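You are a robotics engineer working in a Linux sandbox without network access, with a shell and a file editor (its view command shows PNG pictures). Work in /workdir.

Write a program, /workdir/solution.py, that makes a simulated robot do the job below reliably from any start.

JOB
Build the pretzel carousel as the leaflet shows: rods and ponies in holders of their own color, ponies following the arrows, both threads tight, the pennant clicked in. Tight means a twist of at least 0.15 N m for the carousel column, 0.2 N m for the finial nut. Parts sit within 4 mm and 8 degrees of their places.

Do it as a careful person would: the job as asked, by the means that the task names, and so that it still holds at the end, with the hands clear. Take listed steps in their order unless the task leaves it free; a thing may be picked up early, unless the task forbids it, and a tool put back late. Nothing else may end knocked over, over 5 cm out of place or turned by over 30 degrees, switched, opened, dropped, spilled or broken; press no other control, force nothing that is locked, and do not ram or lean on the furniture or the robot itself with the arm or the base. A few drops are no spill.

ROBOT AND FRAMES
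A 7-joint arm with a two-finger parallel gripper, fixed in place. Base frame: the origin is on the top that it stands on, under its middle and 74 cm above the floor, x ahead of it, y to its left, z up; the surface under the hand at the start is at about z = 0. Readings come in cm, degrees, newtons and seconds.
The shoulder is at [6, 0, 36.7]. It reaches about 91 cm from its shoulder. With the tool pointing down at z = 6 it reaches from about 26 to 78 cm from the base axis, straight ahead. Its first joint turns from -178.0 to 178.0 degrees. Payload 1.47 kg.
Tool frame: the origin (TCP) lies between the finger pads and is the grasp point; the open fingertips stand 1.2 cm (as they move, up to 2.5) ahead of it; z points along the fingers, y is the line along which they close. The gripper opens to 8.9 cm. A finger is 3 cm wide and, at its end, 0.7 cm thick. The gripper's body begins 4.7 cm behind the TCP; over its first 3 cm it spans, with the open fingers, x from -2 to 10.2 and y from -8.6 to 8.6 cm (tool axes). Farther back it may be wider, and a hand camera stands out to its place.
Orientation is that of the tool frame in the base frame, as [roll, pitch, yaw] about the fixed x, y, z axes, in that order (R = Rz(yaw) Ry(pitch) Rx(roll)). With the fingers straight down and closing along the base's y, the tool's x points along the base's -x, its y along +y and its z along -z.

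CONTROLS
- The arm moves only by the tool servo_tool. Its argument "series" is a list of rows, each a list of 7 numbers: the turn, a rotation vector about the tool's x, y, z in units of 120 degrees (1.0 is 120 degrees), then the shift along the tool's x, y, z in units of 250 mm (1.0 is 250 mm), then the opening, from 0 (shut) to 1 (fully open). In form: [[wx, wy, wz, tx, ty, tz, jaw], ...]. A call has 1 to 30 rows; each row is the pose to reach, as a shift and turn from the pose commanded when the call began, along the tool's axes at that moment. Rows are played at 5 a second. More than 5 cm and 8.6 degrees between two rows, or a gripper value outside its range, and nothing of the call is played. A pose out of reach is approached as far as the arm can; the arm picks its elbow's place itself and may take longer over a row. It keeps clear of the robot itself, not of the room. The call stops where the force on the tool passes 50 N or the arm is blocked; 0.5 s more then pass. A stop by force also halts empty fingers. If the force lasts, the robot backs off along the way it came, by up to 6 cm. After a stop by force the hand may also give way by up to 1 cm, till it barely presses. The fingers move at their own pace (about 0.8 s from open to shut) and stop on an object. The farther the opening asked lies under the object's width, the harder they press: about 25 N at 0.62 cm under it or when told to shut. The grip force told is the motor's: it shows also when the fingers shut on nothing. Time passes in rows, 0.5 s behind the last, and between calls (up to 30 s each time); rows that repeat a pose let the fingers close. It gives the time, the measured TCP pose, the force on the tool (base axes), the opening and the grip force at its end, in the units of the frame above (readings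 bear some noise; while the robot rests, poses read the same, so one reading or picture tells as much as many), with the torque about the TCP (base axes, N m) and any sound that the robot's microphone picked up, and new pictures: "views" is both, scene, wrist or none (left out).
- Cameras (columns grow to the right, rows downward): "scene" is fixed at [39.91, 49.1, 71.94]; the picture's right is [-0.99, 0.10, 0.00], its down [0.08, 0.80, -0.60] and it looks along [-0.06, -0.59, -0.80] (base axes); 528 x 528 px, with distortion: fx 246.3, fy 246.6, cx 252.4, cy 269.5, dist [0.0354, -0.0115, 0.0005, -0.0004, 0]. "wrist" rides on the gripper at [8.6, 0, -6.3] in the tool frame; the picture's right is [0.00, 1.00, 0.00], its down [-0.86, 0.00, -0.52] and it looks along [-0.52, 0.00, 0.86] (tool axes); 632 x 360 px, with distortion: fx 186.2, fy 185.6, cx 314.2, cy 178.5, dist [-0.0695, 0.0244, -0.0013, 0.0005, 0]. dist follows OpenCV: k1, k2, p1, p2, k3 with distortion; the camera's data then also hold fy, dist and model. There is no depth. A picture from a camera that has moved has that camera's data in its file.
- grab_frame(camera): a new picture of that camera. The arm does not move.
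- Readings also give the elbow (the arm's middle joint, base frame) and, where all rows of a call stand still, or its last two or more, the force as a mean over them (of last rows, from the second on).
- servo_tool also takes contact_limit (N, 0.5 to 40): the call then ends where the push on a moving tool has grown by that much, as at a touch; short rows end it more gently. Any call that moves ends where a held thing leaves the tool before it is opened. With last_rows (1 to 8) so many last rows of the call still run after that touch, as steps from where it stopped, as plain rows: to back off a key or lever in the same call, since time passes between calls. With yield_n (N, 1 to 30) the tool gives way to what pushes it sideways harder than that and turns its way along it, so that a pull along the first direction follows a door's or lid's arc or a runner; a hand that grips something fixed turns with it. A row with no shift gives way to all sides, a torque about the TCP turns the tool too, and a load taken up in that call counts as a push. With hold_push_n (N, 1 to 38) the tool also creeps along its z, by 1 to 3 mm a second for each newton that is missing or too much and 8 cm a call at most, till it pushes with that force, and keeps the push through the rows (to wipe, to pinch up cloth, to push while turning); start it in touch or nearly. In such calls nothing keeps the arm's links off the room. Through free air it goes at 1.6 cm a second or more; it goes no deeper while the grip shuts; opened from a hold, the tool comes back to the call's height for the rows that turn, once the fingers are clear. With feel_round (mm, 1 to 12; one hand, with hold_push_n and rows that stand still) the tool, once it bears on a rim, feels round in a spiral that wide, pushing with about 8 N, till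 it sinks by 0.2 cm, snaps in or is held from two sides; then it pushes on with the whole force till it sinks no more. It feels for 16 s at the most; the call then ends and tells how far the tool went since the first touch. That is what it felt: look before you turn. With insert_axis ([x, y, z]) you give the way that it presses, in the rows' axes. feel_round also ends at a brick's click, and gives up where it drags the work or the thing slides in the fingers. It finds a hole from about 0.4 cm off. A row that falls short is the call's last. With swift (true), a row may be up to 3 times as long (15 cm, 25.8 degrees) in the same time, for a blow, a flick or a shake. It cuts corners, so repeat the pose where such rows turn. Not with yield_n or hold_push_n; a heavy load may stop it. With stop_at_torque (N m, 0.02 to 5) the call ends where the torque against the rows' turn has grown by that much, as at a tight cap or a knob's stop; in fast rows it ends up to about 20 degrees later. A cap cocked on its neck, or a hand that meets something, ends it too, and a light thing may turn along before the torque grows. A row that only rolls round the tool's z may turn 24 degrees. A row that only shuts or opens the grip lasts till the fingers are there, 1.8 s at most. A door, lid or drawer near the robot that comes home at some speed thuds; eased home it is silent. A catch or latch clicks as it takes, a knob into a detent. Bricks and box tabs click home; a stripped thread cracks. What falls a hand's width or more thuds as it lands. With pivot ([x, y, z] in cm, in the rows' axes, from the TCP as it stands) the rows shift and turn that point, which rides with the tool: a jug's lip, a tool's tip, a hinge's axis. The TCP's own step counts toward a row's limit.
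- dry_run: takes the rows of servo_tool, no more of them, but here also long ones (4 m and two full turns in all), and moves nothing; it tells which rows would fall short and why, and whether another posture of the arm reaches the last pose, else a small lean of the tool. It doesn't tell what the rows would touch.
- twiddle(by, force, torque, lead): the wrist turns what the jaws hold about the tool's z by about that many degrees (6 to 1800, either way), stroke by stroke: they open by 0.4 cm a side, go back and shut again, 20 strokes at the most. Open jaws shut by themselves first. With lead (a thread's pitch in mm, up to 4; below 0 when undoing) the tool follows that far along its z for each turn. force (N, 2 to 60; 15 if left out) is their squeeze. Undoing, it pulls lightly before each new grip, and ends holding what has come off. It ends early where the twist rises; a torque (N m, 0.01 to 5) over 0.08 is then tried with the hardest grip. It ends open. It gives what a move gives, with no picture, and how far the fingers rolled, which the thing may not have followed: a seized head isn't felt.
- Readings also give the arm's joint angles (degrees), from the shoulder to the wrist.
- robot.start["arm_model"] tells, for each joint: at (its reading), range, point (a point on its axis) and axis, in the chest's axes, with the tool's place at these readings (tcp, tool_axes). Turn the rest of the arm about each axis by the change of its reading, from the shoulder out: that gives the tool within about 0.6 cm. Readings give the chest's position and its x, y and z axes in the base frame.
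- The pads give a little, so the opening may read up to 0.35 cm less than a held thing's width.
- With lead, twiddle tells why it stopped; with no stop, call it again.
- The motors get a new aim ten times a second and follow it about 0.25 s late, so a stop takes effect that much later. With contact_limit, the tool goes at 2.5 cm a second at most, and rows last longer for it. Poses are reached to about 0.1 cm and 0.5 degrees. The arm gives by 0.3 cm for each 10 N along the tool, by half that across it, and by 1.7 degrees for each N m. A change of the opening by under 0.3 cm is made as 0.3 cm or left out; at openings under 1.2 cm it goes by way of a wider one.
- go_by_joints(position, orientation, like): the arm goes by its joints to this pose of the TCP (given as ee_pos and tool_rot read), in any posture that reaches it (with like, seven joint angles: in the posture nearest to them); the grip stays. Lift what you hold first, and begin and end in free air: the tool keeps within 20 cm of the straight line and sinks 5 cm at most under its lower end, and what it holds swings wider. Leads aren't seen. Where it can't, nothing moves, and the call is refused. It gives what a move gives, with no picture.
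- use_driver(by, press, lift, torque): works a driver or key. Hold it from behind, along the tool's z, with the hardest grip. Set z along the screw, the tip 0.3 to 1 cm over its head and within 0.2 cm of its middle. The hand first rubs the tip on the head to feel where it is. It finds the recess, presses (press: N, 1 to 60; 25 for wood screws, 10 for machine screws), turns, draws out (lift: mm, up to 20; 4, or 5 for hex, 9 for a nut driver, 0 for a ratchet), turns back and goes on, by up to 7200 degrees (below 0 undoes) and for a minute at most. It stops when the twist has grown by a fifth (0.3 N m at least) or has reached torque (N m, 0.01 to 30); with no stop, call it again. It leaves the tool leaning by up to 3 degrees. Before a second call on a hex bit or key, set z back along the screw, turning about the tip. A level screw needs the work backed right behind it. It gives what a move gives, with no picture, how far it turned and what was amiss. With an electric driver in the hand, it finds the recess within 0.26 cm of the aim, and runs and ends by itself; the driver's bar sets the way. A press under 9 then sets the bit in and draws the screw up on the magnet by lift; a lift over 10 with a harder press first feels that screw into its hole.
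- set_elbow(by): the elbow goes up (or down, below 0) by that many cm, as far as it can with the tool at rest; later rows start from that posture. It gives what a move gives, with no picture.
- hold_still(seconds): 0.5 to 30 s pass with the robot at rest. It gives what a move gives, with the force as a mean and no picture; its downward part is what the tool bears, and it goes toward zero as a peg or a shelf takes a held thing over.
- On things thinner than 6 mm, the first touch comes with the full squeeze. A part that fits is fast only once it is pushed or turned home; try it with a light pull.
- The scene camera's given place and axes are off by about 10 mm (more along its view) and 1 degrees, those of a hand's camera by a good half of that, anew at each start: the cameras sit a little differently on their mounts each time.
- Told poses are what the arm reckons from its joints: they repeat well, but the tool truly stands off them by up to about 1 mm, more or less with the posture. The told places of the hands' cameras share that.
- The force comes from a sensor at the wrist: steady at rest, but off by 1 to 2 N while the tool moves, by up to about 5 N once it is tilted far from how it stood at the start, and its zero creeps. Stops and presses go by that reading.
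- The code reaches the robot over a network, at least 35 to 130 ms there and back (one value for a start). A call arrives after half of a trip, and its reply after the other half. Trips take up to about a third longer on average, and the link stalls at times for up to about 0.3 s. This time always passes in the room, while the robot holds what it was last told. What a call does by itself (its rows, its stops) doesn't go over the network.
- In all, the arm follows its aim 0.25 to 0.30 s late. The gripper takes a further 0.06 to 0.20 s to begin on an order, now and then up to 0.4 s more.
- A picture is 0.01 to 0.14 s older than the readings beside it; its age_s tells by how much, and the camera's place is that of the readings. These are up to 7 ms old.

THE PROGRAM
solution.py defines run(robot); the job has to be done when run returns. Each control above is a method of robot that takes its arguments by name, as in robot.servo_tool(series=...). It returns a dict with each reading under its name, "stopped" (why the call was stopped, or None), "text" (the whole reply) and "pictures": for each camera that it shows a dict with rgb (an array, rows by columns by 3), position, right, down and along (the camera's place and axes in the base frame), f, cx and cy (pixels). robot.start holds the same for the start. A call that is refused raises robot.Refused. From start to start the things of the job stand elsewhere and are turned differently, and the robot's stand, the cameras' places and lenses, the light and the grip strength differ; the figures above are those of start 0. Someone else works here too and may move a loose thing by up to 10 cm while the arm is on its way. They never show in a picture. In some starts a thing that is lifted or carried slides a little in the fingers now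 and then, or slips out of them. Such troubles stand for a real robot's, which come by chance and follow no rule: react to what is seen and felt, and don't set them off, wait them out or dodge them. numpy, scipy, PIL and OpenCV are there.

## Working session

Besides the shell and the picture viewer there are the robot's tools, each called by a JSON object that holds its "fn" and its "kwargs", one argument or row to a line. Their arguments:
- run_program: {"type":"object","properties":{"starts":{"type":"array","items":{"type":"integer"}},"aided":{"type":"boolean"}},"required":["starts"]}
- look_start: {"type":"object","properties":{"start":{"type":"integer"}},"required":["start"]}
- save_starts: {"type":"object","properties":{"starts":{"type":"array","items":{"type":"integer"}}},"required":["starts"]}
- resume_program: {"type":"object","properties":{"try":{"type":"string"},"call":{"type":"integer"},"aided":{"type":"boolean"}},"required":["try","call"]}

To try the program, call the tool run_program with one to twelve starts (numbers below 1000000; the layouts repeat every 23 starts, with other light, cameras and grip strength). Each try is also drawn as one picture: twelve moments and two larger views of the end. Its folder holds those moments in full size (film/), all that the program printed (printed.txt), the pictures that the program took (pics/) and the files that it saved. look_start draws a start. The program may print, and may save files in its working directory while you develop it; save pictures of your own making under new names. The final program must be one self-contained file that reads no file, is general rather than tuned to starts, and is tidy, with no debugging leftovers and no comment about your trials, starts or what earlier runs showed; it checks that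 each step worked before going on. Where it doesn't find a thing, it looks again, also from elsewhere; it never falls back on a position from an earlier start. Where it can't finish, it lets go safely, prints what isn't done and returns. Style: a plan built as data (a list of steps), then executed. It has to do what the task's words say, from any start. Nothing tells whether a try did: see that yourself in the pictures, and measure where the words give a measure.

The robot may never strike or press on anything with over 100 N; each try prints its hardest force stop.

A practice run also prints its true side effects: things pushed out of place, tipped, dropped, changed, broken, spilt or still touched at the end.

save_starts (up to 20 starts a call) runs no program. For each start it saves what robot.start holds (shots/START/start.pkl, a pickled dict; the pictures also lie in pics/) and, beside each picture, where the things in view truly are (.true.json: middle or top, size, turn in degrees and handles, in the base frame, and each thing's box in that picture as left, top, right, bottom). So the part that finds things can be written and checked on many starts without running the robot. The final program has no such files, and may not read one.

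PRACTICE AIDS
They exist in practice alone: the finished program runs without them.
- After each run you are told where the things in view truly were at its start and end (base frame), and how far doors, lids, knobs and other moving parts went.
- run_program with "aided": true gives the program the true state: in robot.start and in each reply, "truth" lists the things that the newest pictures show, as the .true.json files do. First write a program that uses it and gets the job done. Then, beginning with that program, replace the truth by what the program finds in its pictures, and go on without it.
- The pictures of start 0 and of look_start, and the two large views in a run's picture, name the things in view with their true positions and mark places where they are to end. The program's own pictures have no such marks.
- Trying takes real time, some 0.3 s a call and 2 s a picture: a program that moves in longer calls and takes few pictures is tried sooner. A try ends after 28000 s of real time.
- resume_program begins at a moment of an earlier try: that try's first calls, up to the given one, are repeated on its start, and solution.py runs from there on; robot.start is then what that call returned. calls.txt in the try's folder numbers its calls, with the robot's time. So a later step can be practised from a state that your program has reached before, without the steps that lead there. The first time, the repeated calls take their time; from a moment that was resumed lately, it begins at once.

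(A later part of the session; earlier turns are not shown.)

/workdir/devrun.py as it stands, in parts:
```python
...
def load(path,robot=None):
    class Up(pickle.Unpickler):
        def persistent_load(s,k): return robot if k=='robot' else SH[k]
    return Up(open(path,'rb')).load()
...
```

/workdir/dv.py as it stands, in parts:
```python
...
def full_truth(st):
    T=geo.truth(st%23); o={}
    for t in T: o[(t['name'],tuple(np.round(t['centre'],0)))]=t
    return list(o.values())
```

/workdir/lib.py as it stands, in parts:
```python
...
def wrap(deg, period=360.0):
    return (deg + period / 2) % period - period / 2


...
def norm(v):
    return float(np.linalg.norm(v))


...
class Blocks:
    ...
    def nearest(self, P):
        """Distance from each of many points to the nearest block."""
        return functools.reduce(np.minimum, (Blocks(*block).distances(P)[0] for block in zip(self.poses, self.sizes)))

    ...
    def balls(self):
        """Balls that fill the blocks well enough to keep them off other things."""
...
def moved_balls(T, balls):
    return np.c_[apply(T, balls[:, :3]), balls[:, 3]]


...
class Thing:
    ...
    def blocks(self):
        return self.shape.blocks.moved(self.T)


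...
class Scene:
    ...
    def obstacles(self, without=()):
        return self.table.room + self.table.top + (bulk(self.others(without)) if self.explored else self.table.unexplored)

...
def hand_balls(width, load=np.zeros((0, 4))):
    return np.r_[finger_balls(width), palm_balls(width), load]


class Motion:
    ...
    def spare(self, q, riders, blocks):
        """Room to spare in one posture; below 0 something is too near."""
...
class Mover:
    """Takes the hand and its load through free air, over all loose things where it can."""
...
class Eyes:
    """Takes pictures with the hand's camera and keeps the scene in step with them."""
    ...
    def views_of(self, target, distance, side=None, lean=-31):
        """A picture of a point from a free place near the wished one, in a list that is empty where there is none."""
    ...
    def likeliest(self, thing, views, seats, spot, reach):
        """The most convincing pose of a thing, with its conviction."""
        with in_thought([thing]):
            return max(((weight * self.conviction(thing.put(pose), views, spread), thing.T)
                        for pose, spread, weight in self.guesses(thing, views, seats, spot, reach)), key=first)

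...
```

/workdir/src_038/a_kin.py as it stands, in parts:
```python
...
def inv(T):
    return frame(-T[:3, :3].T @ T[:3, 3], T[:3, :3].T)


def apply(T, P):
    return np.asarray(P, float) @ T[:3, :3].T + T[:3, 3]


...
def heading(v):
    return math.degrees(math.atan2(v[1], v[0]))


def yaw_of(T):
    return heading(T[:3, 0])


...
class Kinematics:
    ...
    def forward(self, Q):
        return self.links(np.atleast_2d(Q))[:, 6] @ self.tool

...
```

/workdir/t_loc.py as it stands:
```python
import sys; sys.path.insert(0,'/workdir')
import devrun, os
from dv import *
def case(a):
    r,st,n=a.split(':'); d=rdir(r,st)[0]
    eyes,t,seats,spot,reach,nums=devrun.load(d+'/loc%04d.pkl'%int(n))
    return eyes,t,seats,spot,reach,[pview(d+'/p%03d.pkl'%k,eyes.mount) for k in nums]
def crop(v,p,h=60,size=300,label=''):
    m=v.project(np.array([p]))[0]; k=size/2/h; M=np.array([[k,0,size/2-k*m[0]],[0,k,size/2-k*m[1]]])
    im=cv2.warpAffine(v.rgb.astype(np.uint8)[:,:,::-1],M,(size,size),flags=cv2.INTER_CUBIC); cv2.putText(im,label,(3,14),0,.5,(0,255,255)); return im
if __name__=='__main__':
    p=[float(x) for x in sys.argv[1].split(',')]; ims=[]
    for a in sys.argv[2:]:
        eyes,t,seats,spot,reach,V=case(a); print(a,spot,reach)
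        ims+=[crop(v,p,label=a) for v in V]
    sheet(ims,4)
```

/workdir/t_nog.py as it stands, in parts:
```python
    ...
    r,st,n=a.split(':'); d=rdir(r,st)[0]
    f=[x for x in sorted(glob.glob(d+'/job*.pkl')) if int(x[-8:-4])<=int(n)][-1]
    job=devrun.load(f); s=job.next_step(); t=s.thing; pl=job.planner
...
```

{"fn": "run_program", "kwargs": {
  "starts": [5,10,13,20],
  "aided": true
}}

```text
start 5: the program ran to its end; ended at 1734 s after 811 calls; force stops 0; side effects: none; picture: runs/040_start5/film.png
truly, at the start (base frame, cm): carousel base middle [31.0, 34.9, 2.1], turned -82.0 degrees; rod guide middle [31.9, 55.8, 1.0], turned -103.0 degrees; pink pretzel rod middle [21.3, 16.5, 7.4], turned 95.0 degrees; white pretzel rod middle [32.7, 17.5, 7.4], turned 95.0 degrees; pink pretzel rod middle [25.1, 16.8, 7.4], turned 95.0 degrees; white pretzel rod middle [36.5, 17.8, 7.4], turned 95.0 degrees; pink pretzel rod middle [28.9, 17.2, 7.4], turned 95.0 degrees; white pretzel rod middle [40.3, 18.1, 7.4], turned 95.0 degrees; blue pony middle [25.3, 4.6, 4.0], turned -101.0 degrees; yellow pony middle [31.2, 3.5, 4.0], turned -101.0 degrees; purple pony middle [37.1, 2.3, 4.0], turned -101.0 degrees; blue pony middle [23.7, -3.8, 4.0], turned -101.0 degrees; yellow pony middle [29.6, -5.0, 4.0], turned -101.0 degrees; purple pony middle [35.4, -6.1, 4.0], turned -101.0 degrees; striped canopy middle [35.6, 76.8, 2.9], turned -144.0 degrees; carousel column middle [13.1, 37.9, 1.1], turned 40.0 degrees
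truly, at the end (base frame, cm): carousel base middle [31.0, 34.9, 2.1], turned -82.0 degrees; rod guide middle [31.0, 34.8, 11.4], turned -142.0 degrees; pink pretzel rod middle [32.5, 38.5, 8.8], turned 128.0 degrees; white pretzel rod middle [35.0, 35.4, 8.8], turned 128.0 degrees; pink pretzel rod middle [33.5, 31.7, 8.8], turned 38.0 degrees; white pretzel rod middle [29.6, 31.1, 8.8], turned -7.0 degrees; pink pretzel rod middle [27.1, 34.2, 8.8], turned -142.0 degrees; white pretzel rod middle [28.5, 38.0, 8.8], turned 128.0 degrees; blue pony middle [30.0, 42.2, 5.6], turned -172.0 degrees; yellow pony middle [24.4, 37.5, 5.6], turned -112.0 degrees; purple pony middle [25.2, 30.3, 5.6], turned -52.0 degrees; blue pony middle [32.1, 27.6, 5.6], turned 8.0 degrees; yellow pony middle [37.9, 32.1, 5.6], turned 67.0 degrees; purple pony middle [36.9, 39.3, 5.6], turned 128.0 degrees; striped canopy middle [35.6, 76.8, 2.9], turned -144.0 degrees; carousel column middle [31.0, 34.9, 11.2], turned -37.0 degrees
prepared
done: make room round the base
done: screw on the column
done: seat the rod guide
done: seat the white rod
done: seat the white rod
done: seat the white rod
done: seat the pink rod
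done: seat the pink rod
done: seat the pink rod
done: seat the purple pony
seat the purple pony: the held thing left the tool
seat the purple pony: the purple pony is not where it was
done: seat the purple pony
seat the yellow pony: the yellow pony is not where it was
done: seat the yellow pony
seat the yellow pony: the yellow pony is not where it was
done: seat the yellow pony
seat the blue pony: the held thing left the tool
done: seat the blue pony
seat the blue pony: the blue pony is not where it was
done: seat the blue pony
done: look over the base

start 10: the program ran to its end; ended at 2260 s after 1092 calls; force stops 0; side effects: none; picture: runs/040_start10/film.png
truly, at the start (base frame, cm): carousel base middle [40.6, 25.6, 2.1], turned 102.0 degrees; rod guide middle [20.7, 25.9, 1.0], turned 85.0 degrees; pink pretzel rod middle [57.7, 11.5, 7.4], turned -175.0 degrees; white pretzel rod middle [56.7, 22.9, 7.4], turned -175.0 degrees; pink pretzel rod middle [57.3, 15.3, 7.4], turned -175.0 degrees; white pretzel rod middle [56.4, 26.6, 7.4], turned -175.0 degrees; pink pretzel rod middle [57.0, 19.1, 7.4], turned -175.0 degrees; white pretzel rod middle [56.0, 30.4, 7.4], turned -175.0 degrees; blue pony middle [69.7, 17.2, 4.0], turned 14.0 degrees; yellow pony middle [68.2, 23.1, 4.0], turned 14.0 degrees; purple pony middle [66.7, 28.9, 4.0], turned 14.0 degrees; blue pony middle [78.1, 19.4, 4.0], turned 14.0 degrees; yellow pony middle [76.6, 25.2, 4.0], turned 14.0 degrees; purple pony middle [75.1, 31.0, 4.0], turned 14.0 degrees; striped canopy middle [1.9, 35.7, 2.9], turned -87.0 degrees; carousel column middle [32.5, 8.3, 1.1], turned 84.0 degrees
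truly, at the end (base frame, cm): carousel base middle [40.6, 25.6, 2.1], turned 102.0 degrees; rod guide middle [40.6, 25.6, 11.4], turned 42.0 degrees; pink pretzel rod middle [37.7, 28.5, 8.8], turned -124.0 degrees; white pretzel rod middle [41.9, 29.3, 8.8], turned 175.0 degrees; pink pretzel rod middle [39.4, 21.7, 8.8], turned -109.0 degrees; white pretzel rod middle [36.7, 24.7, 8.8], turned -138.0 degrees; pink pretzel rod middle [44.6, 26.4, 8.8], turned 57.0 degrees; white pretzel rod middle [43.2, 22.5, 8.8], turned 101.0 degrees; blue pony middle [39.1, 32.9, 5.6], turned -169.0 degrees; yellow pony middle [39.2, 28.6, 13.3], turned -85.0 degrees; purple pony middle [69.9, 44.3, 2.6], turned 102.0 degrees; blue pony middle [42.1, 18.3, 5.6], turned 12.0 degrees; purple pony middle [35.1, 20.7, 5.6], turned -48.0 degrees; striped canopy middle [1.9, 35.7, 2.9], turned -87.0 degrees; carousel column middle [40.6, 25.6, 11.2], turned -114.0 degrees; finial nut middle [24.3, 4.9, 1.4], turned -113.0 degrees
prepared
done: make room round the base
done: screw on the column
done: seat the rod guide
done: seat the pink rod
done: seat the pink rod
done: seat the pink rod
done: seat the white rod
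done: seat the white rod
done: seat the white rod
seat the blue pony: the held thing left the tool
done: seat the blue pony
seat the yellow pony: the held thing left the tool
seat the yellow pony: the yellow pony is not where it was
seat the purple pony: the held thing left the tool
seat the purple pony: no grip serves for the purple pony
seat the blue pony: the blue pony is not where it was
seat the blue pony: no grip serves for the blue pony
seat the yellow pony: the yellow pony is not where it was
done: seat the yellow pony
seat the purple pony: the held thing left the tool
done: seat the purple pony
seat the yellow pony: no grip serves for the yellow pony
seat the purple pony: no grip serves for the purple pony
done: seat the blue pony
seat the yellow pony: the yellow pony is not where it was
seat the yellow pony: the yellow pony is not where it was
seat the yellow pony: the yellow pony is not where it was
seat the purple pony: no grip serves for the purple pony
seat the yellow pony: the yellow pony is not where it was
seat the yellow pony: the yellow pony is not where it was
seat the purple pony: no grip serves for the purple pony
seat the yellow pony: the yellow pony is not where it was
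seat the yellow pony: the yellow pony is not where it was
seat the purple pony: no grip serves for the purple pony
seat the purple pony: no grip serves for the purple pony
seat the purple pony: no grip serves for the purple pony
seat the purple pony: no grip serves for the purple pony
not done: seat the yellow pony
not done: seat the purple pony
not done: look over the base

start 13: the program ran to its end; ended at 1397 s after 674 calls; force stops 0; side effects: none; picture: runs/040_start13/film.png
truly, at the start (base frame, cm): carousel base middle [40.3, 28.1, 2.1], turned 101.0 degrees; rod guide middle [19.8, 29.6, 1.0], turned 22.0 degrees; pink pretzel rod middle [57.2, 11.8, 7.4], turned 179.0 degrees; white pretzel rod middle [57.5, 23.2, 7.4], turned 179.0 degrees; pink pretzel rod middle [57.3, 15.6, 7.4], turned 179.0 degrees; white pretzel rod middle [57.6, 27.0, 7.4], turned 179.0 degrees; pink pretzel rod middle [57.4, 19.4, 7.4], turned 179.0 degrees; white pretzel rod middle [57.7, 30.8, 7.4], turned 179.0 degrees; blue pony middle [68.9, 19.0, 4.0], turned -10.0 degrees; yellow pony middle [69.9, 24.9, 4.0], turned -10.0 degrees; purple pony middle [70.9, 30.8, 4.0], turned -10.0 degrees; blue pony middle [77.3, 17.5, 4.0], turned -10.0 degrees; yellow pony middle [78.3, 23.4, 4.0], turned -10.0 degrees; purple pony middle [79.3, 29.4, 4.0], turned -10.0 degrees; striped canopy middle [-2.1, 30.9, 2.9], turned -43.0 degrees; carousel column middle [44.3, 6.4, 1.1], turned -133.0 degrees
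truly, at the end (base frame, cm): carousel base middle [40.3, 28.1, 2.1], turned 101.0 degrees; rod guide middle [40.3, 28.1, 11.4], turned 41.0 degrees; pink pretzel rod middle [37.7, 31.1, 8.8], turned -139.0 degrees; white pretzel rod middle [41.6, 31.8, 8.8], turned 176.0 degrees; pink pretzel rod middle [39.0, 24.3, 8.8], turned -109.0 degrees; white pretzel rod middle [36.3, 27.3, 8.8], turned -154.0 degrees; pink pretzel rod middle [44.2, 28.8, 8.8], turned 116.0 degrees; white pretzel rod middle [42.9, 25.0, 8.8], turned 101.0 degrees; blue pony middle [39.0, 35.4, 5.6], turned -170.0 degrees; yellow pony middle [33.2, 30.5, 5.6], turned -109.0 degrees; purple pony middle [45.9, 32.9, 5.6], turned 130.0 degrees; blue pony middle [41.6, 20.8, 5.6], turned 11.0 degrees; yellow pony middle [47.3, 25.6, 5.6], turned 70.0 degrees; purple pony middle [34.6, 23.3, 5.6], turned -50.0 degrees; striped canopy middle [-2.1, 30.9, 2.9], turned -43.0 degrees; carousel column middle [40.3, 28.1, 11.2], turned -26.0 degrees
prepared
done: make room round the base
done: screw on the column
done: seat the rod guide
done: seat the pink rod
done: seat the pink rod
done: seat the pink rod
done: seat the white rod
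done: seat the white rod
done: seat the white rod
done: seat the blue pony
seat the yellow pony: the yellow pony is not where it was
seat the yellow pony: the arm was stopped on its way: the held thing left the tool; the commanded pose is now the measured one
done: seat the yellow pony
done: seat the purple pony
seat the blue pony: the held thing left the tool
done: seat the blue pony
seat the yellow pony: the held thing left the tool
done: seat the yellow pony
seat the purple pony: the held thing left the tool
done: seat the purple pony
done: look over the base

start 20: the program ran to its end; ended at 2204 s after 1095 calls; force stops 1, the hardest at 81 N; side effects: cr pony on the floor; carousel leaflet is still touched; picture: runs/040_start20/film.png
truly, at the start (base frame, cm): carousel base middle [33.9, -3.4, 2.1], turned -51.0 degrees; rod guide middle [28.2, 22.6, 1.0], turned 37.0 degrees; pink pretzel rod middle [44.8, -15.6, 7.4], turned 129.0 degrees; white pretzel rod middle [53.6, -8.4, 7.4], turned 129.0 degrees; pink pretzel rod middle [47.7, -13.2, 7.4], turned 129.0 degrees; white pretzel rod middle [56.5, -6.0, 7.4], turned 129.0 degrees; pink pretzel rod middle [50.7, -10.8, 7.4], turned 129.0 degrees; white pretzel rod middle [59.5, -3.6, 7.4], turned 129.0 degrees; blue pony middle [54.7, -28.8, 4.0], turned -24.0 degrees; yellow pony middle [57.1, -23.3, 4.0], turned -24.0 degrees; purple pony middle [59.5, -17.8, 4.0], turned -24.0 degrees; blue pony middle [62.5, -32.3, 4.0], turned -24.0 degrees; yellow pony middle [65.0, -26.8, 4.0], turned -24.0 degrees; purple pony middle [67.4, -21.3, 4.0], turned -24.0 degrees; striped canopy middle [6.9, 33.8, 2.9], turned 96.0 degrees; carousel column middle [46.8, 7.8, 1.1],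 turned -58.0 degrees
truly, at the end (base frame, cm): carousel base middle [35.9, -35.1, 2.1], turned -51.0 degrees; yellow pony middle [28.6, -36.3, 5.6], turned -81.0 degrees; striped canopy middle [6.9, 33.8, 2.9], turned 96.0 degrees; finial nut middle [18.8, 15.8, 1.4], turned -141.0 degrees; leaflet middle [57.6, 21.0, 13.3], turned -47.0 degrees; leaflet middle [72.6, 37.2, 13.3], turned 135.0 degrees; pretzel pop middle [62.7, 70.3, 6.4], turned 45.0 degrees; pretzel pop middle [66.6, 74.3, 6.4], turned 45.0 degrees
prepared
done: make room round the base
done: screw on the column
done: seat the rod guide
done: seat the pink rod
done: seat the pink rod
done: seat the pink rod
done: seat the white rod
done: seat the white rod
done: seat the white rod
seat the yellow pony: the held thing left the tool
done: seat the yellow pony
seat the purple pony: the held thing left the tool
done: seat the purple pony
seat the blue pony: the held thing left the tool
seat the blue pony: things don't stand as planned
seat the blue pony: things don't stand as planned
seat the blue pony: things don't stand as planned
seat the blue pony: the blue pony is not where it was
done: seat the blue pony
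seat the yellow pony: the yellow pony is not where it was
seat the yellow pony: the yellow pony is not where it was
seat the yellow pony: no grip serves for the yellow pony
seat the purple pony: no grip serves for the purple pony
seat the blue pony: the held thing left the tool
seat the blue pony: the blue pony is not where it was
done: seat the yellow pony
seat the purple pony: the purple pony is not where it was
seat the purple pony: the held thing left the tool
seat the purple pony: things don't stand as planned
done: seat the purple pony
seat the blue pony: the blue pony is not where it was
seat the blue pony: the blue pony is not where it was
seat the blue pony: the blue pony is not where it was
seat the blue pony: the blue pony is not where it was
seat the blue pony: the blue pony is not where it was
seat the blue pony: no grip serves for the blue pony
seat the blue pony: the arm was stopped on its way: the force on the tool passed its limit at 81 N (the readings are from after the stop); the commanded pose is now the measured one
not done: seat the blue pony
not done: look over the base
```

```bash
cd /workdir; cat > ep2.sh <<'E'
python3 ep.py "$@" | grep -v "rod\|shut 2.[568]>1.[46]\|column\|shut 3.[49]>2.[28]\|shut 6.[45]>5.[23]" | sed 's/the held thing left the tool/left/; s/ is not where it was/ missing/; s/seat the //' | cut -c1-100 | awk '{k=$0; sub(/^[0-9]+ /,"",k); if(c[k]++<2) print}'
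E
for s in 10 20; do echo == $s; sh ep2.sh 040:$s; done; grep -n "stopped on its way: the force" -B8 runs/040_start20/log.txt | cut -c1-220
```

```text
== 10
27 prepared
94   shut 3.9>2.7 at [20.89,26.24,3.58] [-180.0,36.1,70.3]
251 DROP blue pony [59.3 26.5 15.6]
254 left
261   loc blue n3 0.71 t56 true [59.1,29.4,2.4] t57 e0.2
269   shut 2.0>0.8 at [59.05,28.8,4.44] [180.0,-34.2,92.7]
281   loc blue n3 0.82 t90 true [51.7,-11.2,0.4] t90 e0.1
343 blue pony  DONE
356 DROP yellow pony [39.6 28.8 18.9]
359 left
368   loc yellow n3 0.37 t134 true [39.2,28.6,13.3] t59 e13.8
377   loc yellow n6 0.33 t43 true [39.2,28.6,13.3] t59 e15.7
391   loc yellow n7 0.38 t60 true [39.2,28.6,13.3] t59 e14.8
401   loc yellow n4 0.30 t51 true [39.2,28.6,13.3] t59 e14.5
401 the yellow pony missing
414 DROP purple pony [60. 30.5 15.5]
424   loc purple n3 0.25 t90 true [69.9,44.3,2.6] t68 e2.2
431   loc purple n6 0.16 t0 true [69.9,44.3,2.6] t68 e0.4
446   loc purple n7 0.31 t0 true [69.9,44.3,2.6] t68 e0.7
458   loc purple n4 0.58 t68 true [69.9,44.3,2.6] t68 e0.2
458 no grip serves for the purple pony
466   loc purple n3 0.63 t68 true [69.9,44.3,2.6] t68 e0.1
475   loc purple n6 0.63 t64 true [69.9,44.3,2.6] t68 e0.2
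484   shut 2.0>0.8 at [77.95,19.17,6.71] [179.8,-15.0,14.8]
486 DROP blue pony [78.1 19.2 13.8]
491 the blue pony missing
498   loc blue n3 0.68 t157 true [86.5,21.1,1.9] t156 e0.2
506   loc blue n6 0.71 t156 true [86.5,21.1,1.9] t156 e0.2
506 no grip serves for the blue pony
512   loc blue n3 0.70 t157 true [86.5,21.1,1.9] t156 e0.2
520   loc blue n6 0.72 t156 true [86.5,21.1,1.9] t156 e0.2
528   shut 2.0>0.8 at [76.35,24.98,6.68] [179.8,-14.9,14.9]
530 DROP yellow pony [76.7 25. 12. ]
535 the yellow pony missing
542   loc yellow n3 0.78 t6 true [76.6,25.5,4.0] t9 e0.1
550   shut 2.0>0.8 at [76.22,25.61,6.64] [173.5,-16.1,15.9]
583 yellow pony  DONE
591   shut 2.0>0.8 at [74.98,30.79,6.66] [-179.9,-15.0,14.5]
595 DROP purple pony [73.5 24. 16. ]
605   loc purple n3 0.84 t89 true [74.0,27.5,1.4] t90 e0.1
625   loc purple n3 0.85 t90 true [53.9,-9.1,0.4] t90 e0.1
691 purple pony  DONE
691 no grip serves for the yellow pony
699   loc yellow n3 0.36 t118 true [39.2,28.6,13.3] t59 e12.2
706   loc yellow n6 0.29 t145 true [39.2,28.6,13.3] t59 e12.5
721   loc yellow n7 0.47 t64 true [39.2,28.6,13.3] t59 e12.5
730   loc yellow n4 0.35 t37 true [39.2,28.6,13.3] t59 e13.3
730 no grip serves for the purple pony
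737   loc purple n3 0.62 t65 true [69.9,44.3,2.6] t68 e0.2
745   loc purple n6 0.60 t64 true [69.9,44.3,2.6] t68 e0.2
754   shut 1.5>0.8 at [84.99,20.83,2.91] [178.7,-36.0,6.7]
766   loc blue n3 0.60 t154 true [50.1,-9.8,1.9] t156 e0.1
773   loc blue n6 0.63 t156 true [50.1,-9.8,1.9] t156 e0.2
782   shut 3.2>2.0 at [50.36,-11.78,5.4] [-128.1,-59.4,3.4]
795   loc blue n3 0.85 t90 true [53.1,-11.9,0.4] t90 e0.1
816 blue pony  DONE
820 the yellow pony missing < p219 n12 m0.42
827   loc yellow n3 0.33 t45 true [39.2,28.6,13.3] t59 e12.3
834   loc yellow n6 0.43 t165 true [39.2,28.6,13.3] t59 e13.0
848   loc yellow n7 0.46 t60 true [39.2,28.6,13.3] t59 e12.4
858   loc yellow n4 0.36 t68 true [39.2,28.6,13.3] t59 e12.9
862 the yellow pony missing < p237 n19 m0.32
869   loc yellow n3 0.24 t169 true [39.2,28.6,13.3] t59 e11.3
877   loc yellow n6 0.24 t68 true [39.2,28.6,13.3] t59 e12.7
891   loc yellow n7 0.37 t168 true [39.2,28.6,13.3] t59 e12.4
902   loc yellow n4 0.25 t1 true [39.2,28.6,13.3] t59 e9.5
909   loc purple n3 0.62 t64 true [69.9,44.3,2.6] t68 e0.3
916   loc purple n6 0.61 t64 true [69.9,44.3,2.6] t68 e0.2
922 the yellow pony missing < p262 n16 m0.38
930   loc yellow n3 0.27 t17 true [39.2,28.6,13.3] t59 e11.8
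938   loc yellow n6 0.23 t120 true [39.2,28.6,13.3] t59 e12.0
952   loc yellow n7 0.41 t68 true [39.2,28.6,13.3] t59 e12.4
961   loc yellow n4 0.37 t39 true [39.2,28.6,13.3] t59 e12.8
968   loc purple n3 0.60 t67 true [69.9,44.3,2.6] t68 e0.1
977   loc purple n6 0.62 t64 true [69.9,44.3,2.6] t68 e0.2
986   shut 6.3>5.1 at [31.4,30.05,4.18] [115.9,-44.2,56.3]
996   loc yellow n3 0.36 t55 true [39.2,28.6,13.3] t59 e12.7
1003   loc yellow n6 0.28 t58 true [39.2,28.6,13.3] t59 e12.8
1017   loc yellow n7 0.41 t63 true [39.2,28.6,13.3] t59 e12.8
1026   loc yellow n4 0.40 t61 true [39.2,28.6,13.3] t59 e12.9
1033   loc purple n3 0.60 t67 true [69.9,44.3,2.6] t68 e0.2
1041   loc purple n6 0.60 t64 true [69.9,44.3,2.6] t68 e0.2
1048   loc purple n3 0.62 t69 true [69.9,44.3,2.6] t68 e0.1
1057   loc purple n6 0.61 t67 true [69.9,44.3,2.6] t68 e0.2
1064   loc purple n3 0.69 t66 true [69.9,44.3,2.6] t68 e0.1
1073   loc purple n6 0.61 t68 true [69.9,44.3,2.6] t68 e0.1
1080   loc purple n3 0.66 t68 true [69.9,44.3,2.6] t68 e0.1
1089   loc purple n6 0.61 t65 true [69.9,44.3,2.6] t68 e0.2
1089 yellow pony  DONE
1089 purple pony  DONE
1089 look over the base  DONE
1089 end real 1783s cpu 397s mem 358
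== 20
30 prepared
38   shut 2.0>0.7 at [33.94,-3.49,5.61] [-179.8,14.8,-36.2]
124   shut 3.9>2.7 at [28.64,22.28,3.62] [179.9,35.8,-37.7]
287 DROP yellow pony [28.5 -36.2 9. ]
290 left
298   loc yellow n3 0.82 t90 true [31.6,-16.9,0.4] t90 e0.0
322 yellow pony  DONE
336 DROP purple pony [42.4 -37.1 19.8]
339 left
346   loc purple n3 0.72 t114 true [46.3,-38.7,3.2] t114 e0.1
354   shut 2.0>0.8 at [47.24,-39.14,3.88] [-172.3,9.2,-18.9]
366   loc purple n3 0.78 t90 true [40.3,0.0,0.4] t90 e0.0
428 purple pony  DONE
441 DROP blue pony [52.9 -30.9 15.7]
451   loc blue n3 0.71 t90 true [52.5,-33.7,0.4] t90 e0.1
459   shut 3.2>2.0 at [49.76,-35.72,2.92] [-178.3,-0.5,34.2]
471   loc blue n3 0.86 t90 true [42.9,5.0,0.4] t90 e0.1
541 things don't stand as planned
564 the blue pony missing < p130 n88 m0.33
572   loc blue n3 0.77 t90 true [52.2,-8.5,3.4] t90 e0.1
613 blue pony  DONE
624 the yellow pony missing
631   loc yellow n3 0.46 t165 true [67.8,-22.5,4.0] t24 e2.3
639   loc yellow n6 0.43 t115 true [67.8,-22.5,4.0] t24 e0.7
654   loc yellow n7 0.62 t27 true [67.8,-22.5,4.0] t24 e0.5
664   loc yellow n4 0.57 t148 true [67.8,-22.5,4.0] t24 e0.5
670 the yellow pony missing < p164 n18 m0.72
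679   loc yellow n3 0.63 t71 true [67.8,-22.5,4.0] t24 e1.5
687   loc yellow n6 0.54 t29 true [67.8,-22.5,4.0] t24 e0.4
687 no grip serves for the yellow pony
694   loc yellow n3 0.62 t75 true [67.8,-22.5,4.0] t24 e1.4
702   loc yellow n6 0.77 t23 true [67.8,-22.5,4.0] t24 e0.1
702 no grip serves for the purple pony
717 DROP blue pony [31. -46.5 44.1]
727   loc blue n3 0.37 t69 true [40.6,-40.8,5.6] t0 e14.8
737   loc blue n6 0.18 t72 true [40.6,-40.8,5.6] t0 e14.1
752   loc blue n7 0.29 t160 true [40.6,-40.8,5.6] t0 e93.1
752 the blue pony missing
760   shut 6.0>5.3 at [66.81,-24.29,4.3] [155.5,-49.7,83.6]
772   loc yellow n3 0.89 t90 true [41.7,3.0,0.4] t90 e0.1
812 yellow pony  DONE
818 the purple pony missing < p207 n69 m0.38
826   loc purple n3 0.56 t5 true [67.7,-21.1,4.0] t8 e0.1
834   loc purple n6 0.51 t8 true [67.7,-21.1,4.0] t8 e0.2
848 DROP purple pony [43.3 -29.6 17.4]
858   loc purple n3 0.83 t89 true [42.9,-29.8,3.0] t90 e0.1
878   loc purple n3 0.85 t90 true [40.6,0.7,0.4] t90 e0.1
930 things don't stand as planned
941 purple pony  DONE
945 the blue pony missing < p239 n69 m0.19
953   loc blue n3 0.30 t65 true [40.6,-40.8,5.6] t0 e14.6
961   loc blue n6 0.27 t123 true [40.6,-40.8,5.6] t0 e13.6
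977   loc blue n7 0.31 t159 true [40.6,-40.8,5.6] t0 e92.3
977 the blue pony missing
980 the blue pony missing < p253 n72 m0.14
988   loc blue n3 0.31 t27 true [40.6,-40.8,5.6] t0 e14.9
998   loc blue n6 0.20 t87 true [40.6,-40.8,5.6] t0 e37.5
1013   loc blue n7 0.29 t159 true [40.6,-40.8,5.6] t0 e92.5
1016 the blue pony missing < p267 n74 m0.11
1024   loc blue n3 0.33 t48 true [40.6,-40.8,5.6] t0 e14.2
1034   loc blue n6 0.39 t57 true [40.6,-40.8,5.6] t0 e13.9
1049   loc blue n7 0.32 t129 true [40.6,-40.8,5.6] t0 e93.9
1058   loc blue n4 0.61 t84 true [40.6,-40.8,5.6] t0 e94.4
1058 no grip serves for the blue pony
1066   loc blue n3 0.36 t135 true [40.6,-40.8,5.6] t0 e93.3
1073   loc blue n6 0.35 t43 true [40.6,-40.8,5.6] t0 e100.9
1087   loc blue n7 0.28 t117 true [40.6,-40.8,5.6] t0 e100.2
1090 the arm was stopped on its way: the force on the tool passed
1090 blue pony  DONE
1090 look over the base  DONE
1090 end real 1740s cpu 330s mem 358
2804-1085 pic p296
2805-1086 go_by  dq 0 t 2189.6 [69.08, -13.08, 28.12] [179.7, -31.1, -39.9] F [0.5, -0.1, 0.4] T [0.03, 0.11, -0.01] w 6.52 q [-9, 21, 0, 107, -34, 29, 57]
2806-1087 pic p297
2807-   locate blue pony 7 conv 0.28 tilt 117 | at [40.6, -40.8, 5.6] err [-35.51  93.61  -2.52] tilt 0
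2808-1088 go_by  dq 2 t 2199.3 [69.1, -13.05, 34.14] [179.7, -31.1, -39.9] F [0.9, -0.4, 0.3] T [0.06, 0.15, -0.02] w 6.52 q [-10, 17, 2, 103, -29, 36, 52]
2809-1089 go_by  dq 80 t 2202.8 [51.74, 37.31, 40.13] [115.5, -74.3, 115.5] F [0.6, 0.2, 0.6] T [-0.07, 0.1, 0.05] w 6.52 q [92, 59, -85, 132, -25, -82, 53]
2810-1090 go_by  dq 59 t 2204.3 [45.38, 40.38, 27.17] [133.5, -69.0, 105.5] F [1.7, -1.4, 4.7] T [-0.14, -0.03, 0.07] w 6.56 q [87, 54, -59, 138, -20, -83, 29]
2811-    ['stopped: the force on the tool passed its limit at 81 N (the readings are from after the stop)']
2812:## seat the blue pony: the arm was stopped on its way: the force on the tool passed its limit at 81 N (the readings are from after the stop); the commanded pose is now the measured one [1740s]
```

```bash
cd /workdir && tail -8 runs/040_start20/calls.txt | cut -c1-330; sed -n 60,125p src/i_motion.py; cat dev.py | head -50
```

```text
1083 2183.2 s grab_frame
1084 2187.1 s go_by_joints
1085 2187.2 s grab_frame
1086 2189.6 s go_by_joints
1087 2189.7 s grab_frame
1088 2199.3 s go_by_joints
1089 2202.8 s go_by_joints
1090 2204.3 s go_by_joints
        return min(blocks.gap(padded(arm[ARM_LINKS > 0], ARM_MARGIN * max(self.caution, 0.8))), blocks.gap(riders), own)

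    def swing(self, a, b):
        """Postures on the way from a to b, close enough to miss nothing between them."""
        n = math.ceil(np.abs(b - a) @ (0.8, 0.8, 0.5, 0.6, 0.35, 0.35, 0.15) / 1.5) + 1
        return np.linspace(a, b, n + 1)

    def route(self, a, b, riders, blocks):
        """Postures to pass on the way from a to b, b included; None where there is no way."""
        riders = padded(riders, TRAVEL_MARGIN - 0.4)
        floors = {0: min(0, self.spare(a, riders, blocks) - 0.2), 1: min(0, self.spare(b, riders, blocks) - 0.2)}
        nodes = np.array([a, b] + self.vias(a, b, riders, blocks))
        cost = np.linalg.norm((nodes[:, None] - nodes) * (1, 1, 0.6, 0.8, 0.6, 0.6, 0.4), axis=2) + 25
        free = set()
        for _ in range(150):
            _, before = dijkstra(cost, indices=1, return_predecessors=True)
            if before[0] < 0:
                return None
            path = [0]
            while path[-1] != 1:
                path.append(before[path[-1]])
            for i, j in zip(path, path[1:]):
                if (i, j) not in free:
                    Q = self.swing(nodes[i], nodes[j])
                    floor = np.linspace(floors.get(i, 0), floors.get(j, 0), len(Q))
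                    order = np.random.default_rng(0).permutation(len(Q))
                    if any(self.spare(Q[k], riders, blocks) < floor[k] for k in order):
                        cost[i, j] = cost[j, i] = np.inf
                        break
                    free.add((i, j))
            else:
                return list(nodes[path[1:]])
        return None

    def vias(self, a, b, riders, blocks):
        """Free postures that a route may use: both ends raised or drawn in, and some scattered between them."""
        seeds, goals = [], []
        for q in (a, b, (a + b) / 2):
            T = self.kin.forward(q)[0]
            out = (T[:3, 3] - self.kin.shoulder) * (1, 1, 0)
            for rise, pull in itertools.product((6, 13, 22, 32), (0, 0.6)):
                seeds.append(q)
                goals.append(shifted(T, rise * UP + pull * (42 / norm(out) - 1) * out))
        Q, ok = self.kin.refine(seeds, np.array(goals), 25)
        Q = Q[ok]
        if len(Q):
            rng = np.random.default_rng(1)
            mixes = np.where(rng.random((60, 7)) < 0.5, Q[rng.integers(len(Q), size=60)], Q[rng.integers(len(Q), size=60)])
            Q = np.r_[Q, mixes + rng.normal(0, 12, (60, 7))]
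        return [q for q in Q[(self.kin.slack(Q) > 3).all(axis=1)] if self.spare(q, riders, blocks) > 0.3]

    def legs(self, a, b):
        """The swing from a to b, cut into legs over which the tool stays near a straight line."""
        P = self.kin.forward(np.linspace(a, b, 9))[:, :3, 3]
        astray = np.linalg.norm(P - np.linspace(P[0], P[-1], 9), axis=1).max()
        if astray < 14 and P[:, 2].min() > min(P[0, 2], P[-1, 2]) - 3:
            return [b]
        return self.legs(a, (a + b) / 2) + self.legs((a + b) / 2, b)

    def along(self, q, poses):
        """Postures that follow poses from q, as far as the arm can without a jump."""
        Q, ok = self.kin.refine(np.tile(q, (len(poses), 1)), np.array(poses), 25)
        ok &= self.within_limits(Q) & (np.abs(np.diff(np.r_[[q], Q], axis=0)).max(axis=1) < 14)
        return Q[:np.argmin(np.r_[ok, False])]


# development wrapper: logs every call and keeps every picture
import sys; sys.path.insert(0,'/workdir')
import pickle, time, numpy as np
SKIP=('time','ee_pos','tool_rot','contact_force','torque','gripper_width','gripper_force','joint angles','elbow','chest position','chest axes',"joints allow a turn about the tool's z of",'stops so far','mean force','hardest press of base, trunk or arm so far')
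def P(*a):
    with open('log.txt','a') as f: print(*a,file=f)
class Spy:
    def __init__(s,r): s.r=r; s.start=r.start; s.Refused=r.Refused; s.last=r.start; s.n=0; s.calls=0; s.truth=None
    def __getattr__(s,name):
        def f(**k):
            s.calls+=1
            try: l=getattr(s.r,name)(**k)
            except s.Refused as e: s.calls-=1; P(s.calls,name,'REFUSED',e,{a:np.round(b,1).tolist() for a,b in k.items() if a in('position','orientation','like')}); raise
            if name=='grab_frame':
                d=dict(l['pictures'][k['camera']]); d.update(ee_pos=s.last['ee_pos'],tool_rot=s.last['tool_rot'],w=s.last['gripper_width'],q=s.last['joint angles'],truth=l.get('truth'))
                s.truth=l.get('truth'); pickle.dump(d,open('p%03d.pkl'%s.n,'wb')); P(s.calls,'pic p%03d'%s.n); s.n+=1
                return l
            o={a:(np.round(b,2).tolist() if not isinstance(b,str) else b) for a,b in k.items() if a not in('series','views','position','orientation','like')}
            q=np.array(l['joint angles']); ex=''
            if 'like' in k: ex='dq %.0f'%np.abs(q-k['like']).max()
            elif 'series' in k: ex='n%d d%.2f dq3 %.0f'%(len(k['series']),25*np.linalg.norm(k['series'][-1][3:6]),q[2]-s.last['joint angles'][2])
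            P(s.calls,name[:5],o or '',ex,'t',l['time'],l['ee_pos'],l['tool_rot'],'F',l['contact_force'],'T',l['torque'],'w',l['gripper_width'],'q',[round(x) for x in q])
            t=[x for x in l['text'].split('\n') if x.split(':')[0] not in SKIP]
            if t: P('   ',[x.replace('the force on the tool changed by as much as was asked','TOUCH').split('; the commanded')[0] for x in t])
            s.last=l
            return l
        return f
```

View /workdir/runs/040_start20/film.png

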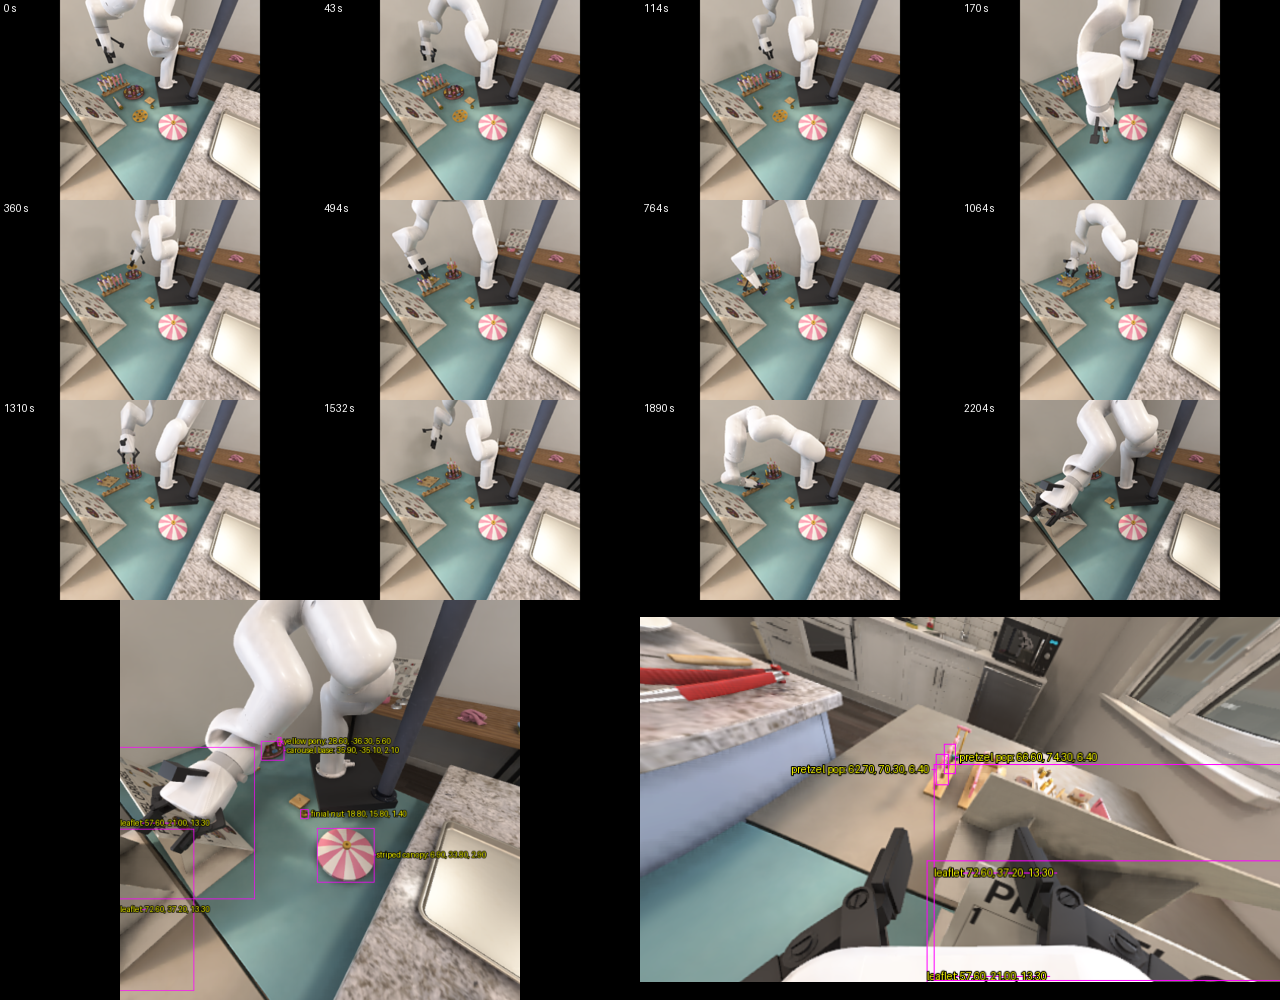

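```bash
cd /workdir && cat > /tmp/d.py <<'E'
import sys; sys.path.insert(0,'/workdir')
from t_loc import *
eyes,t,seats,spot,reach,V=case('040:20:1087')
L=[x for x in eyes.scene.things if x.shape is LEAFLET][0]; print(apply(L.T@SHEET,(0,15.2,0)),yaw_of(L.T))
m=eyes.motion; R=hand_balls(6.5)
a=np.array([92,59,-85,132,-25,-82,53.]); c=np.array([87,54,-59,138,-20,-83,29.])
for q in (a,c):
    T=m.kin.forward(q)[0]; print(T[:3,3],m.spare(q,R,eyes.scene.obstacles()),L.blocks().gap(moved_balls(T,R)))
    B=moved_balls(inv(L.T@SHEET)@T,R); k=np.argmin(L.blocks().nearest(apply(T,R[:,:3]))-R[:,3]); print(R[k],B[k])
go=Mover.swing
def sw(s,q,goal=None,h=3): print('swing',q.round(),m.kin.forward(q)[0][:3,3]); s.arm.reading=dict(s.arm.reading,**{'joint angles':q})
Mover.swing=sw; Eyes.look=lambda s:0
T=eyes.likeliest(t,V,seats,spot,reach)[1]; spot=apply(T,t.shape.balls[:,:3]).mean(0); print(spot,m.caution)
eyes.views_of(spot,22,heading(spot-m.kin.shoulder)-135,-15)
E
python3 /tmp/d.py; cat src/a_kin.py | sed -n 60,158p
```

```text
[56.52 18.31 13.29] -49.42359871030161
[51.93 36.78 40.43] 0.13184825599633232 6.0
[-1.15 -3.6   1.09  0.35] [-20.33  41.38   4.4    0.35]
[45.37 40.06 27.12] -0.07961164128880005 -0.07961164128880005
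[-1.15  3.6   1.09  0.35] [-20.43  30.67  -0.23   0.35]
[ 4.93 52.59  3.18] 0.5
swing [ -8.  17.   0. 104. -28.  36.  51.] [ 69.05 -13.08  34.12]
swing [ 33.  17.  -5. 138. -25. -61.  -3.] [51.84 37.27 40.12]
swing [ 78.  49.   0. 155. -19. -82.  -9.] [ 6.58 43.23 11.83]


def turn_between(A, B):
    """Angle between two frames, in degrees."""
    return math.degrees(math.acos(np.clip((np.trace(A[:3, :3].T @ B[:3, :3]) - 1) / 2, -1, 1)))


def twist(x):
    """Frame from a shift and a rotation vector in degrees."""
    return frame(x[:3], Rotation.from_rotvec(x[3:], degrees=True).as_matrix())


def untwist(T):
    return np.r_[T[:3, 3], Rotation.from_matrix(T[:3, :3]).as_rotvec(degrees=True)]


def hand_pose(p, side, lean=0.0):
    """Tool frame at p. The camera stands toward the heading 'side'; lean > 0 tips the hand toward it."""
    return frame(p, rot("z", side) @ rot("y", lean) @ np.diag([1.0, -1.0, -1.0]))


# ---------------------------------------------------------------- kinematics

class Kinematics:
    """Batched forward and inverse kinematics from the robot's own arm model."""

    def __init__(self, start):
        model = start["arm_model"]
        chest = np.array(start["chest position"], float)
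        self.limits = np.array(model["range"], float)
        self.axes = np.array(model["axis"], float)
        self.axes /= np.linalg.norm(self.axes, axis=1, keepdims=True)
        self.points = np.array(model["point"], float) + chest
        u, _, vt = np.linalg.svd(np.array(model["tool_axes"], float).T)
        self.tool = frame(np.array(model["tcp"], float) + chest, u @ vt)
        links = self.links(-np.array([model["at"]], float))[0]
        self.axes = np.einsum("jab,jb->ja", links[:, :3, :3], self.axes)
        self.points = np.einsum("jab,jb->ja", links[:, :3, :3], self.points) + links[:, :3, 3]
        self.tool = links[6] @ self.tool
        self.shoulder = self.points[0]

    def links(self, Q):
        """Motion of each link from the posture with all joints at zero: (n, 7, 4, 4)."""
        a = np.radians(Q)[..., None, None]
        K = np.cross(np.eye(3)[None], self.axes[:, None, :])
        R = np.eye(3) + np.sin(a) * K + (1 - np.cos(a)) * (K @ K)
        T = np.zeros((len(Q), 7, 4, 4))
        T[..., :3, :3] = R
        T[..., :3, 3] = self.points - (R @ self.points[..., None])[..., 0]
        T[..., 3, 3] = 1
        for j in range(1, 7):
            T[:, j] = T[:, j - 1] @ T[:, j]
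        return T

    def forward(self, Q):
        return self.links(np.atleast_2d(Q))[:, 6] @ self.tool

    def refine(self, Q, goals, rounds=14):
        """Newton steps toward the goals with the upper arm's roll (joint 3) held; gives postures and success."""
        Q = np.array(Q, float)
        free = [0, 1, 3, 4, 5, 6]
        error = np.zeros(len(Q))
        todo = np.arange(len(Q))
        for _ in range(rounds):
            L = self.links(Q[todo])
            T = L[:, 6] @ self.tool
            G = goals[todo]
            e = np.c_[G[:, :3, 3] - T[:, :3, 3],
                      20 * Rotation.from_matrix(G[:, :3, :3] @ T[:, :3, :3].transpose(0, 2, 1)).as_rotvec()]
            error[todo] = np.linalg.norm(e, axis=1)
            left = error[todo] > 0.02
            if not left.any():
                break
            todo, L, T, e = todo[left], L[left], T[left], e[left]
            w = (L[..., :3, :3] @ self.axes[..., None])[..., 0]
            o = (L[..., :3, :3] @ self.points[..., None])[..., 0] + L[..., :3, 3]
            J = np.concatenate([np.cross(w, T[:, None, :3, 3] - o), 20 * w], axis=2)[:, free]
            step = np.linalg.solve(J @ J.transpose(0, 2, 1) + 0.5 * np.eye(6), J @ e[..., None])[..., 0]
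            step *= np.minimum(1, 0.6 / (np.abs(step).max(axis=1, keepdims=True) + 1e-9))
            Q[np.ix_(todo, free)] += np.degrees(step)
        return Q, error < 0.05

    def solve(self, goals, roll=0.0, flip=0):
        """Postures with the elbow up that reach the goals; flip = 1 or -1 turns the wrist over."""
        goals = np.asarray(goals)
        d = goals[:, :3, 3] - 18 * goals[:, :3, 2] - self.shoulder
        Q = np.tile([0.0, 15.0, roll, 110.0, 150.0 * flip, -50.0 if flip else 55.0, 0.0], (len(goals), 1))
        Q[:, 0] = np.degrees(np.arctan2(d[:, 1], d[:, 0])) - roll
        M = self.forward(Q)[:, :3, :3].transpose(0, 2, 1) @ goals[:, :3, :3]
        Q[:, 6] = np.degrees(np.arctan2(M[:, 1, 0] - M[:, 0, 1], M[:, 0, 0] + M[:, 1, 1]))
        Q, ok = self.refine(Q, goals, 25)
        Q[:, [0, 1, 4, 5, 6]] = wrap(Q[:, [0, 1, 4, 5, 6]])
        return Q, ok

    def slack(self, Q):
        """Degrees left to each joint's nearer limit."""
        return np.minimum(Q - self.limits[:, 0], self.limits[:, 1] - Q)
```

```bash
cd /workdir && cat > /tmp/d.py <<'E'
import sys; sys.path.insert(0,'/workdir')
from t_loc import *
import re
out=[]
for d in sorted(glob.glob('runs/0[34]*_start*')):
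    J=sorted(glob.glob(d+'/job*.pkl'))
    if not J or int(d[5:8])<33: continue
    try: job=devrun.load(J[0])
    except Exception as e: continue
    L=job.kit.leaflet; mid=apply(L.T@SHEET,(0,15.2,0))
    c=[t for t in full_truth(int(d.split('start')[1])) if t['name']=='leaflet']
    if c:
        t=min(c,key=lambda t:norm(mid-t['centre'])); out.append('%s %s %.0f'%(d[5:].replace('_start',':'),((mid-t['centre'])@L.T[:3,:3]).round(1)[:2],wrap(yaw_of(L.T)-t['yaw'])))
print(' | '.join(out))
n=0;big=[]
for f in sorted(glob.glob('runs/0[34]*_start*/log.txt')):
    if int(f[5:8])<33: continue
    for l in open(f):
        m=re.match(r'(\d+) go_by\s+dq (\d+)',l)
        if m:
            n+=1
            if int(m[2])>12: big.append(f[5:-8].replace('_start',':')+':'+m[1]+' dq'+m[2]+l[l.index(' q ['):-1])
print(n,len(big)); print('\n'.join(big[:40]))
E
python3 /tmp/d.py
```

```text
4127 46
033:16:12 dq19 q [42, 1, 19, 113, 32, 73, -110]
033:19:59 dq15 q [33, 0, 47, 115, -2, 67, -74]
033:19:267 dq16 q [57, 1, -13, 145, -30, -26, -52]
033:19:268 dq31 q [36, 1, -29, 137, -164, -30, -42]
033:19:513 dq41 q [126, 23, -71, 126, 27, 53, 169]
033:19:516 dq31 q [85, 0, -31, 128, 0, 52, 111]
033:2:112 dq22 q [15, -1, 22, 146, -47, 5, 28]
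033:2:113 dq30 q [25, 0, 30, 164, -84, -31, 27]
033:2:142 dq15 q [26, 0, 15, 123, 0, 56, 112]
033:2:365 dq126 q [22, 34, 3, 92, 9, 66, 36]
033:3:87 dq14 q [-54, 2, -16, 122, -44, 42, -8]
033:4:24 dq14 q [-81, 3, -14, 137, 2, 55, 3]
033:4:652 dq14 q [-99, -1, -13, 165, -13, -10, 6]
033:4:737 dq18 q [11, 1, 5, 147, -3, 20, -123]
034:16:12 dq14 q [48, 1, 14, 114, 32, 73, -110]
035:4:24 dq14 q [-81, 3, -14, 137, 2, 55, 3]
036:0:440 dq14 q [-72, 0, -14, 143, 27, 40, 102]
036:0:483 dq30 q [-55, 0, -30, 142, 28, 40, 102]
036:4:24 dq16 q [-79, 3, -16, 137, 2, 55, 3]
038:14:28 dq13 q [15, 2, -31, 118, -150, -62, 6]
038:14:147 dq43 q [-15, 4, -4, 119, -15, 68, -6]
038:14:149 dq15 q [-22, -1, -15, 140, 0, 41, 103]
038:7:861 dq14 q [-70, -3, -14, 144, 23, 34, 100]
038:7:866 dq13 q [-65, 3, -12, 135, -3, 44, 127]
038:9:565 dq13 q [-71, 0, 13, 136, 7, 58, 19]
039:1:284 dq13 q [-15, 3, -13, 161, 60, -18, -27]
039:3:277 dq13 q [-21, 0, -17, 145, 6, 31, 132]
039:3:372 dq20 q [-25, -2, 20, 128, 26, 74, -137]
039:3:514 dq16 q [-44, 0, 18, 133, -57, 17, -5]
040:10:122 dq14 q [34, 2, 14, 121, -14, 67, -47]
040:10:849 dq19 q [68, 0, 6, 129, 7, 66, 13]
040:10:892 dq19 q [68, 0, 5, 129, 7, 65, 13]
040:10:896 dq16 q [71, 0, -16, 156, -79, 25, 129]
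040:20:87 dq20 q [22, -1, -14, 123, 0, 57, -12]
040:20:88 dq40 q [-9, 0, -40, 122, 0, 57, -14]
040:20:118 dq21 q [4, -2, 21, 147, 38, 60, 36]
040:20:142 dq20 q [-34, 1, 20, 123, 0, 56, 83]
040:20:293 dq16 q [-49, -2, -16, 141, -1, 41, 115]
040:20:300 dq22 q [-41, 2, -6, 132, -58, 16, -62]
040:20:997 dq14 q [-66, 3, 16, 150, -2, 28, -168]
```

```bash
cd /workdir && cat > /tmp/d.py <<'E'
import sys; sys.path.insert(0,'/workdir')
from t_loc import *
import re
out=[]
for d in sorted(glob.glob('runs/0[34]*_start*')):
    J=sorted(glob.glob(d+'/job*.pkl'))
    if not J or int(d[5:8])<38: continue
    job=devrun.load(J[0])
    L=job.kit.leaflet; mid=apply(L.T@SHEET,(0,15.2,0))
    c=[t for p in sorted(glob.glob(d+'/p0[0-2]*.pkl')) for t in pickle.load(open(p,'rb'))['truth'] or [] if 'leaflet' in t['name']]
    if c:
        t=min(c,key=lambda t:norm(mid-t['centre'])); out.append('%s %s %.0f'%(d[5:].replace('_start',':'),((mid-t['centre'])@L.T[:3,:3]).round(1)[:2],wrap(yaw_of(L.T)-t['yaw'])))
print(' | '.join(out)); print(t)
for f in sorted(glob.glob('runs/0[34]*_start*/log.txt')):
    if int(f[5:8])<33: continue
    L=open(f).read().split('\n')
    for l,nx in zip(L,L[1:]):
        m=re.match(r'(\d+) go_by\s+dq (\d+)',l)
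        if m and int(m[2])>8 and abs(eval(l[l.index(' q [')+3:])[1])>6 and 'stopped' not in nx: print(f[5:-8].replace('_start',':')+':'+m[1]+' dq'+m[2]+l[l.index(' q ['):])
E
python3 /tmp/d.py; grep -h REFUSED runs/0[34]*/log.txt | cut -d' ' -f2-14 | sort | uniq -c | sort -rn | head
```

```text
      8 go_by_joints REFUSED it found no way there; nothing moved {'position': [16.6, -25.0, 15.1],
      8 go_by_joints REFUSED it found no way there; nothing moved {'position': [16.6, -24.9, 15.1],
      7 go_by_joints REFUSED it found no way there; nothing moved {'position': [27.1, 1.0, 10.5],
      6 go_by_joints REFUSED it found no way there; nothing moved {'position': [28.2, 1.7, 11.4],
      4 go_by_joints REFUSED it found no way there; nothing moved {'position': [52.6, 22.7, 27.6],
      3 go_by_joints REFUSED it found no way there; nothing moved {'position': [27.9, 1.3, 10.8],
      2 go_by_joints REFUSED it found no way there; nothing moved {'position': [61.2, 28.2, 42.3],
      2 go_by_joints REFUSED it found no way there; nothing moved {'position': [60.3, 14.1, 42.4],
      2 go_by_joints REFUSED it found no way there; nothing moved {'position': [56.7, -13.8, 31.5],
      2 go_by_joints REFUSED it found no way there; nothing moved {'position': [56.5, -17.5, 25.6],Traceback (most recent call last):
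  File "/tmp/d.py", line 13, in <module>
    print(' | '.join(out)); print(t)
                                  ^
NameError: name 't' is not defined
```

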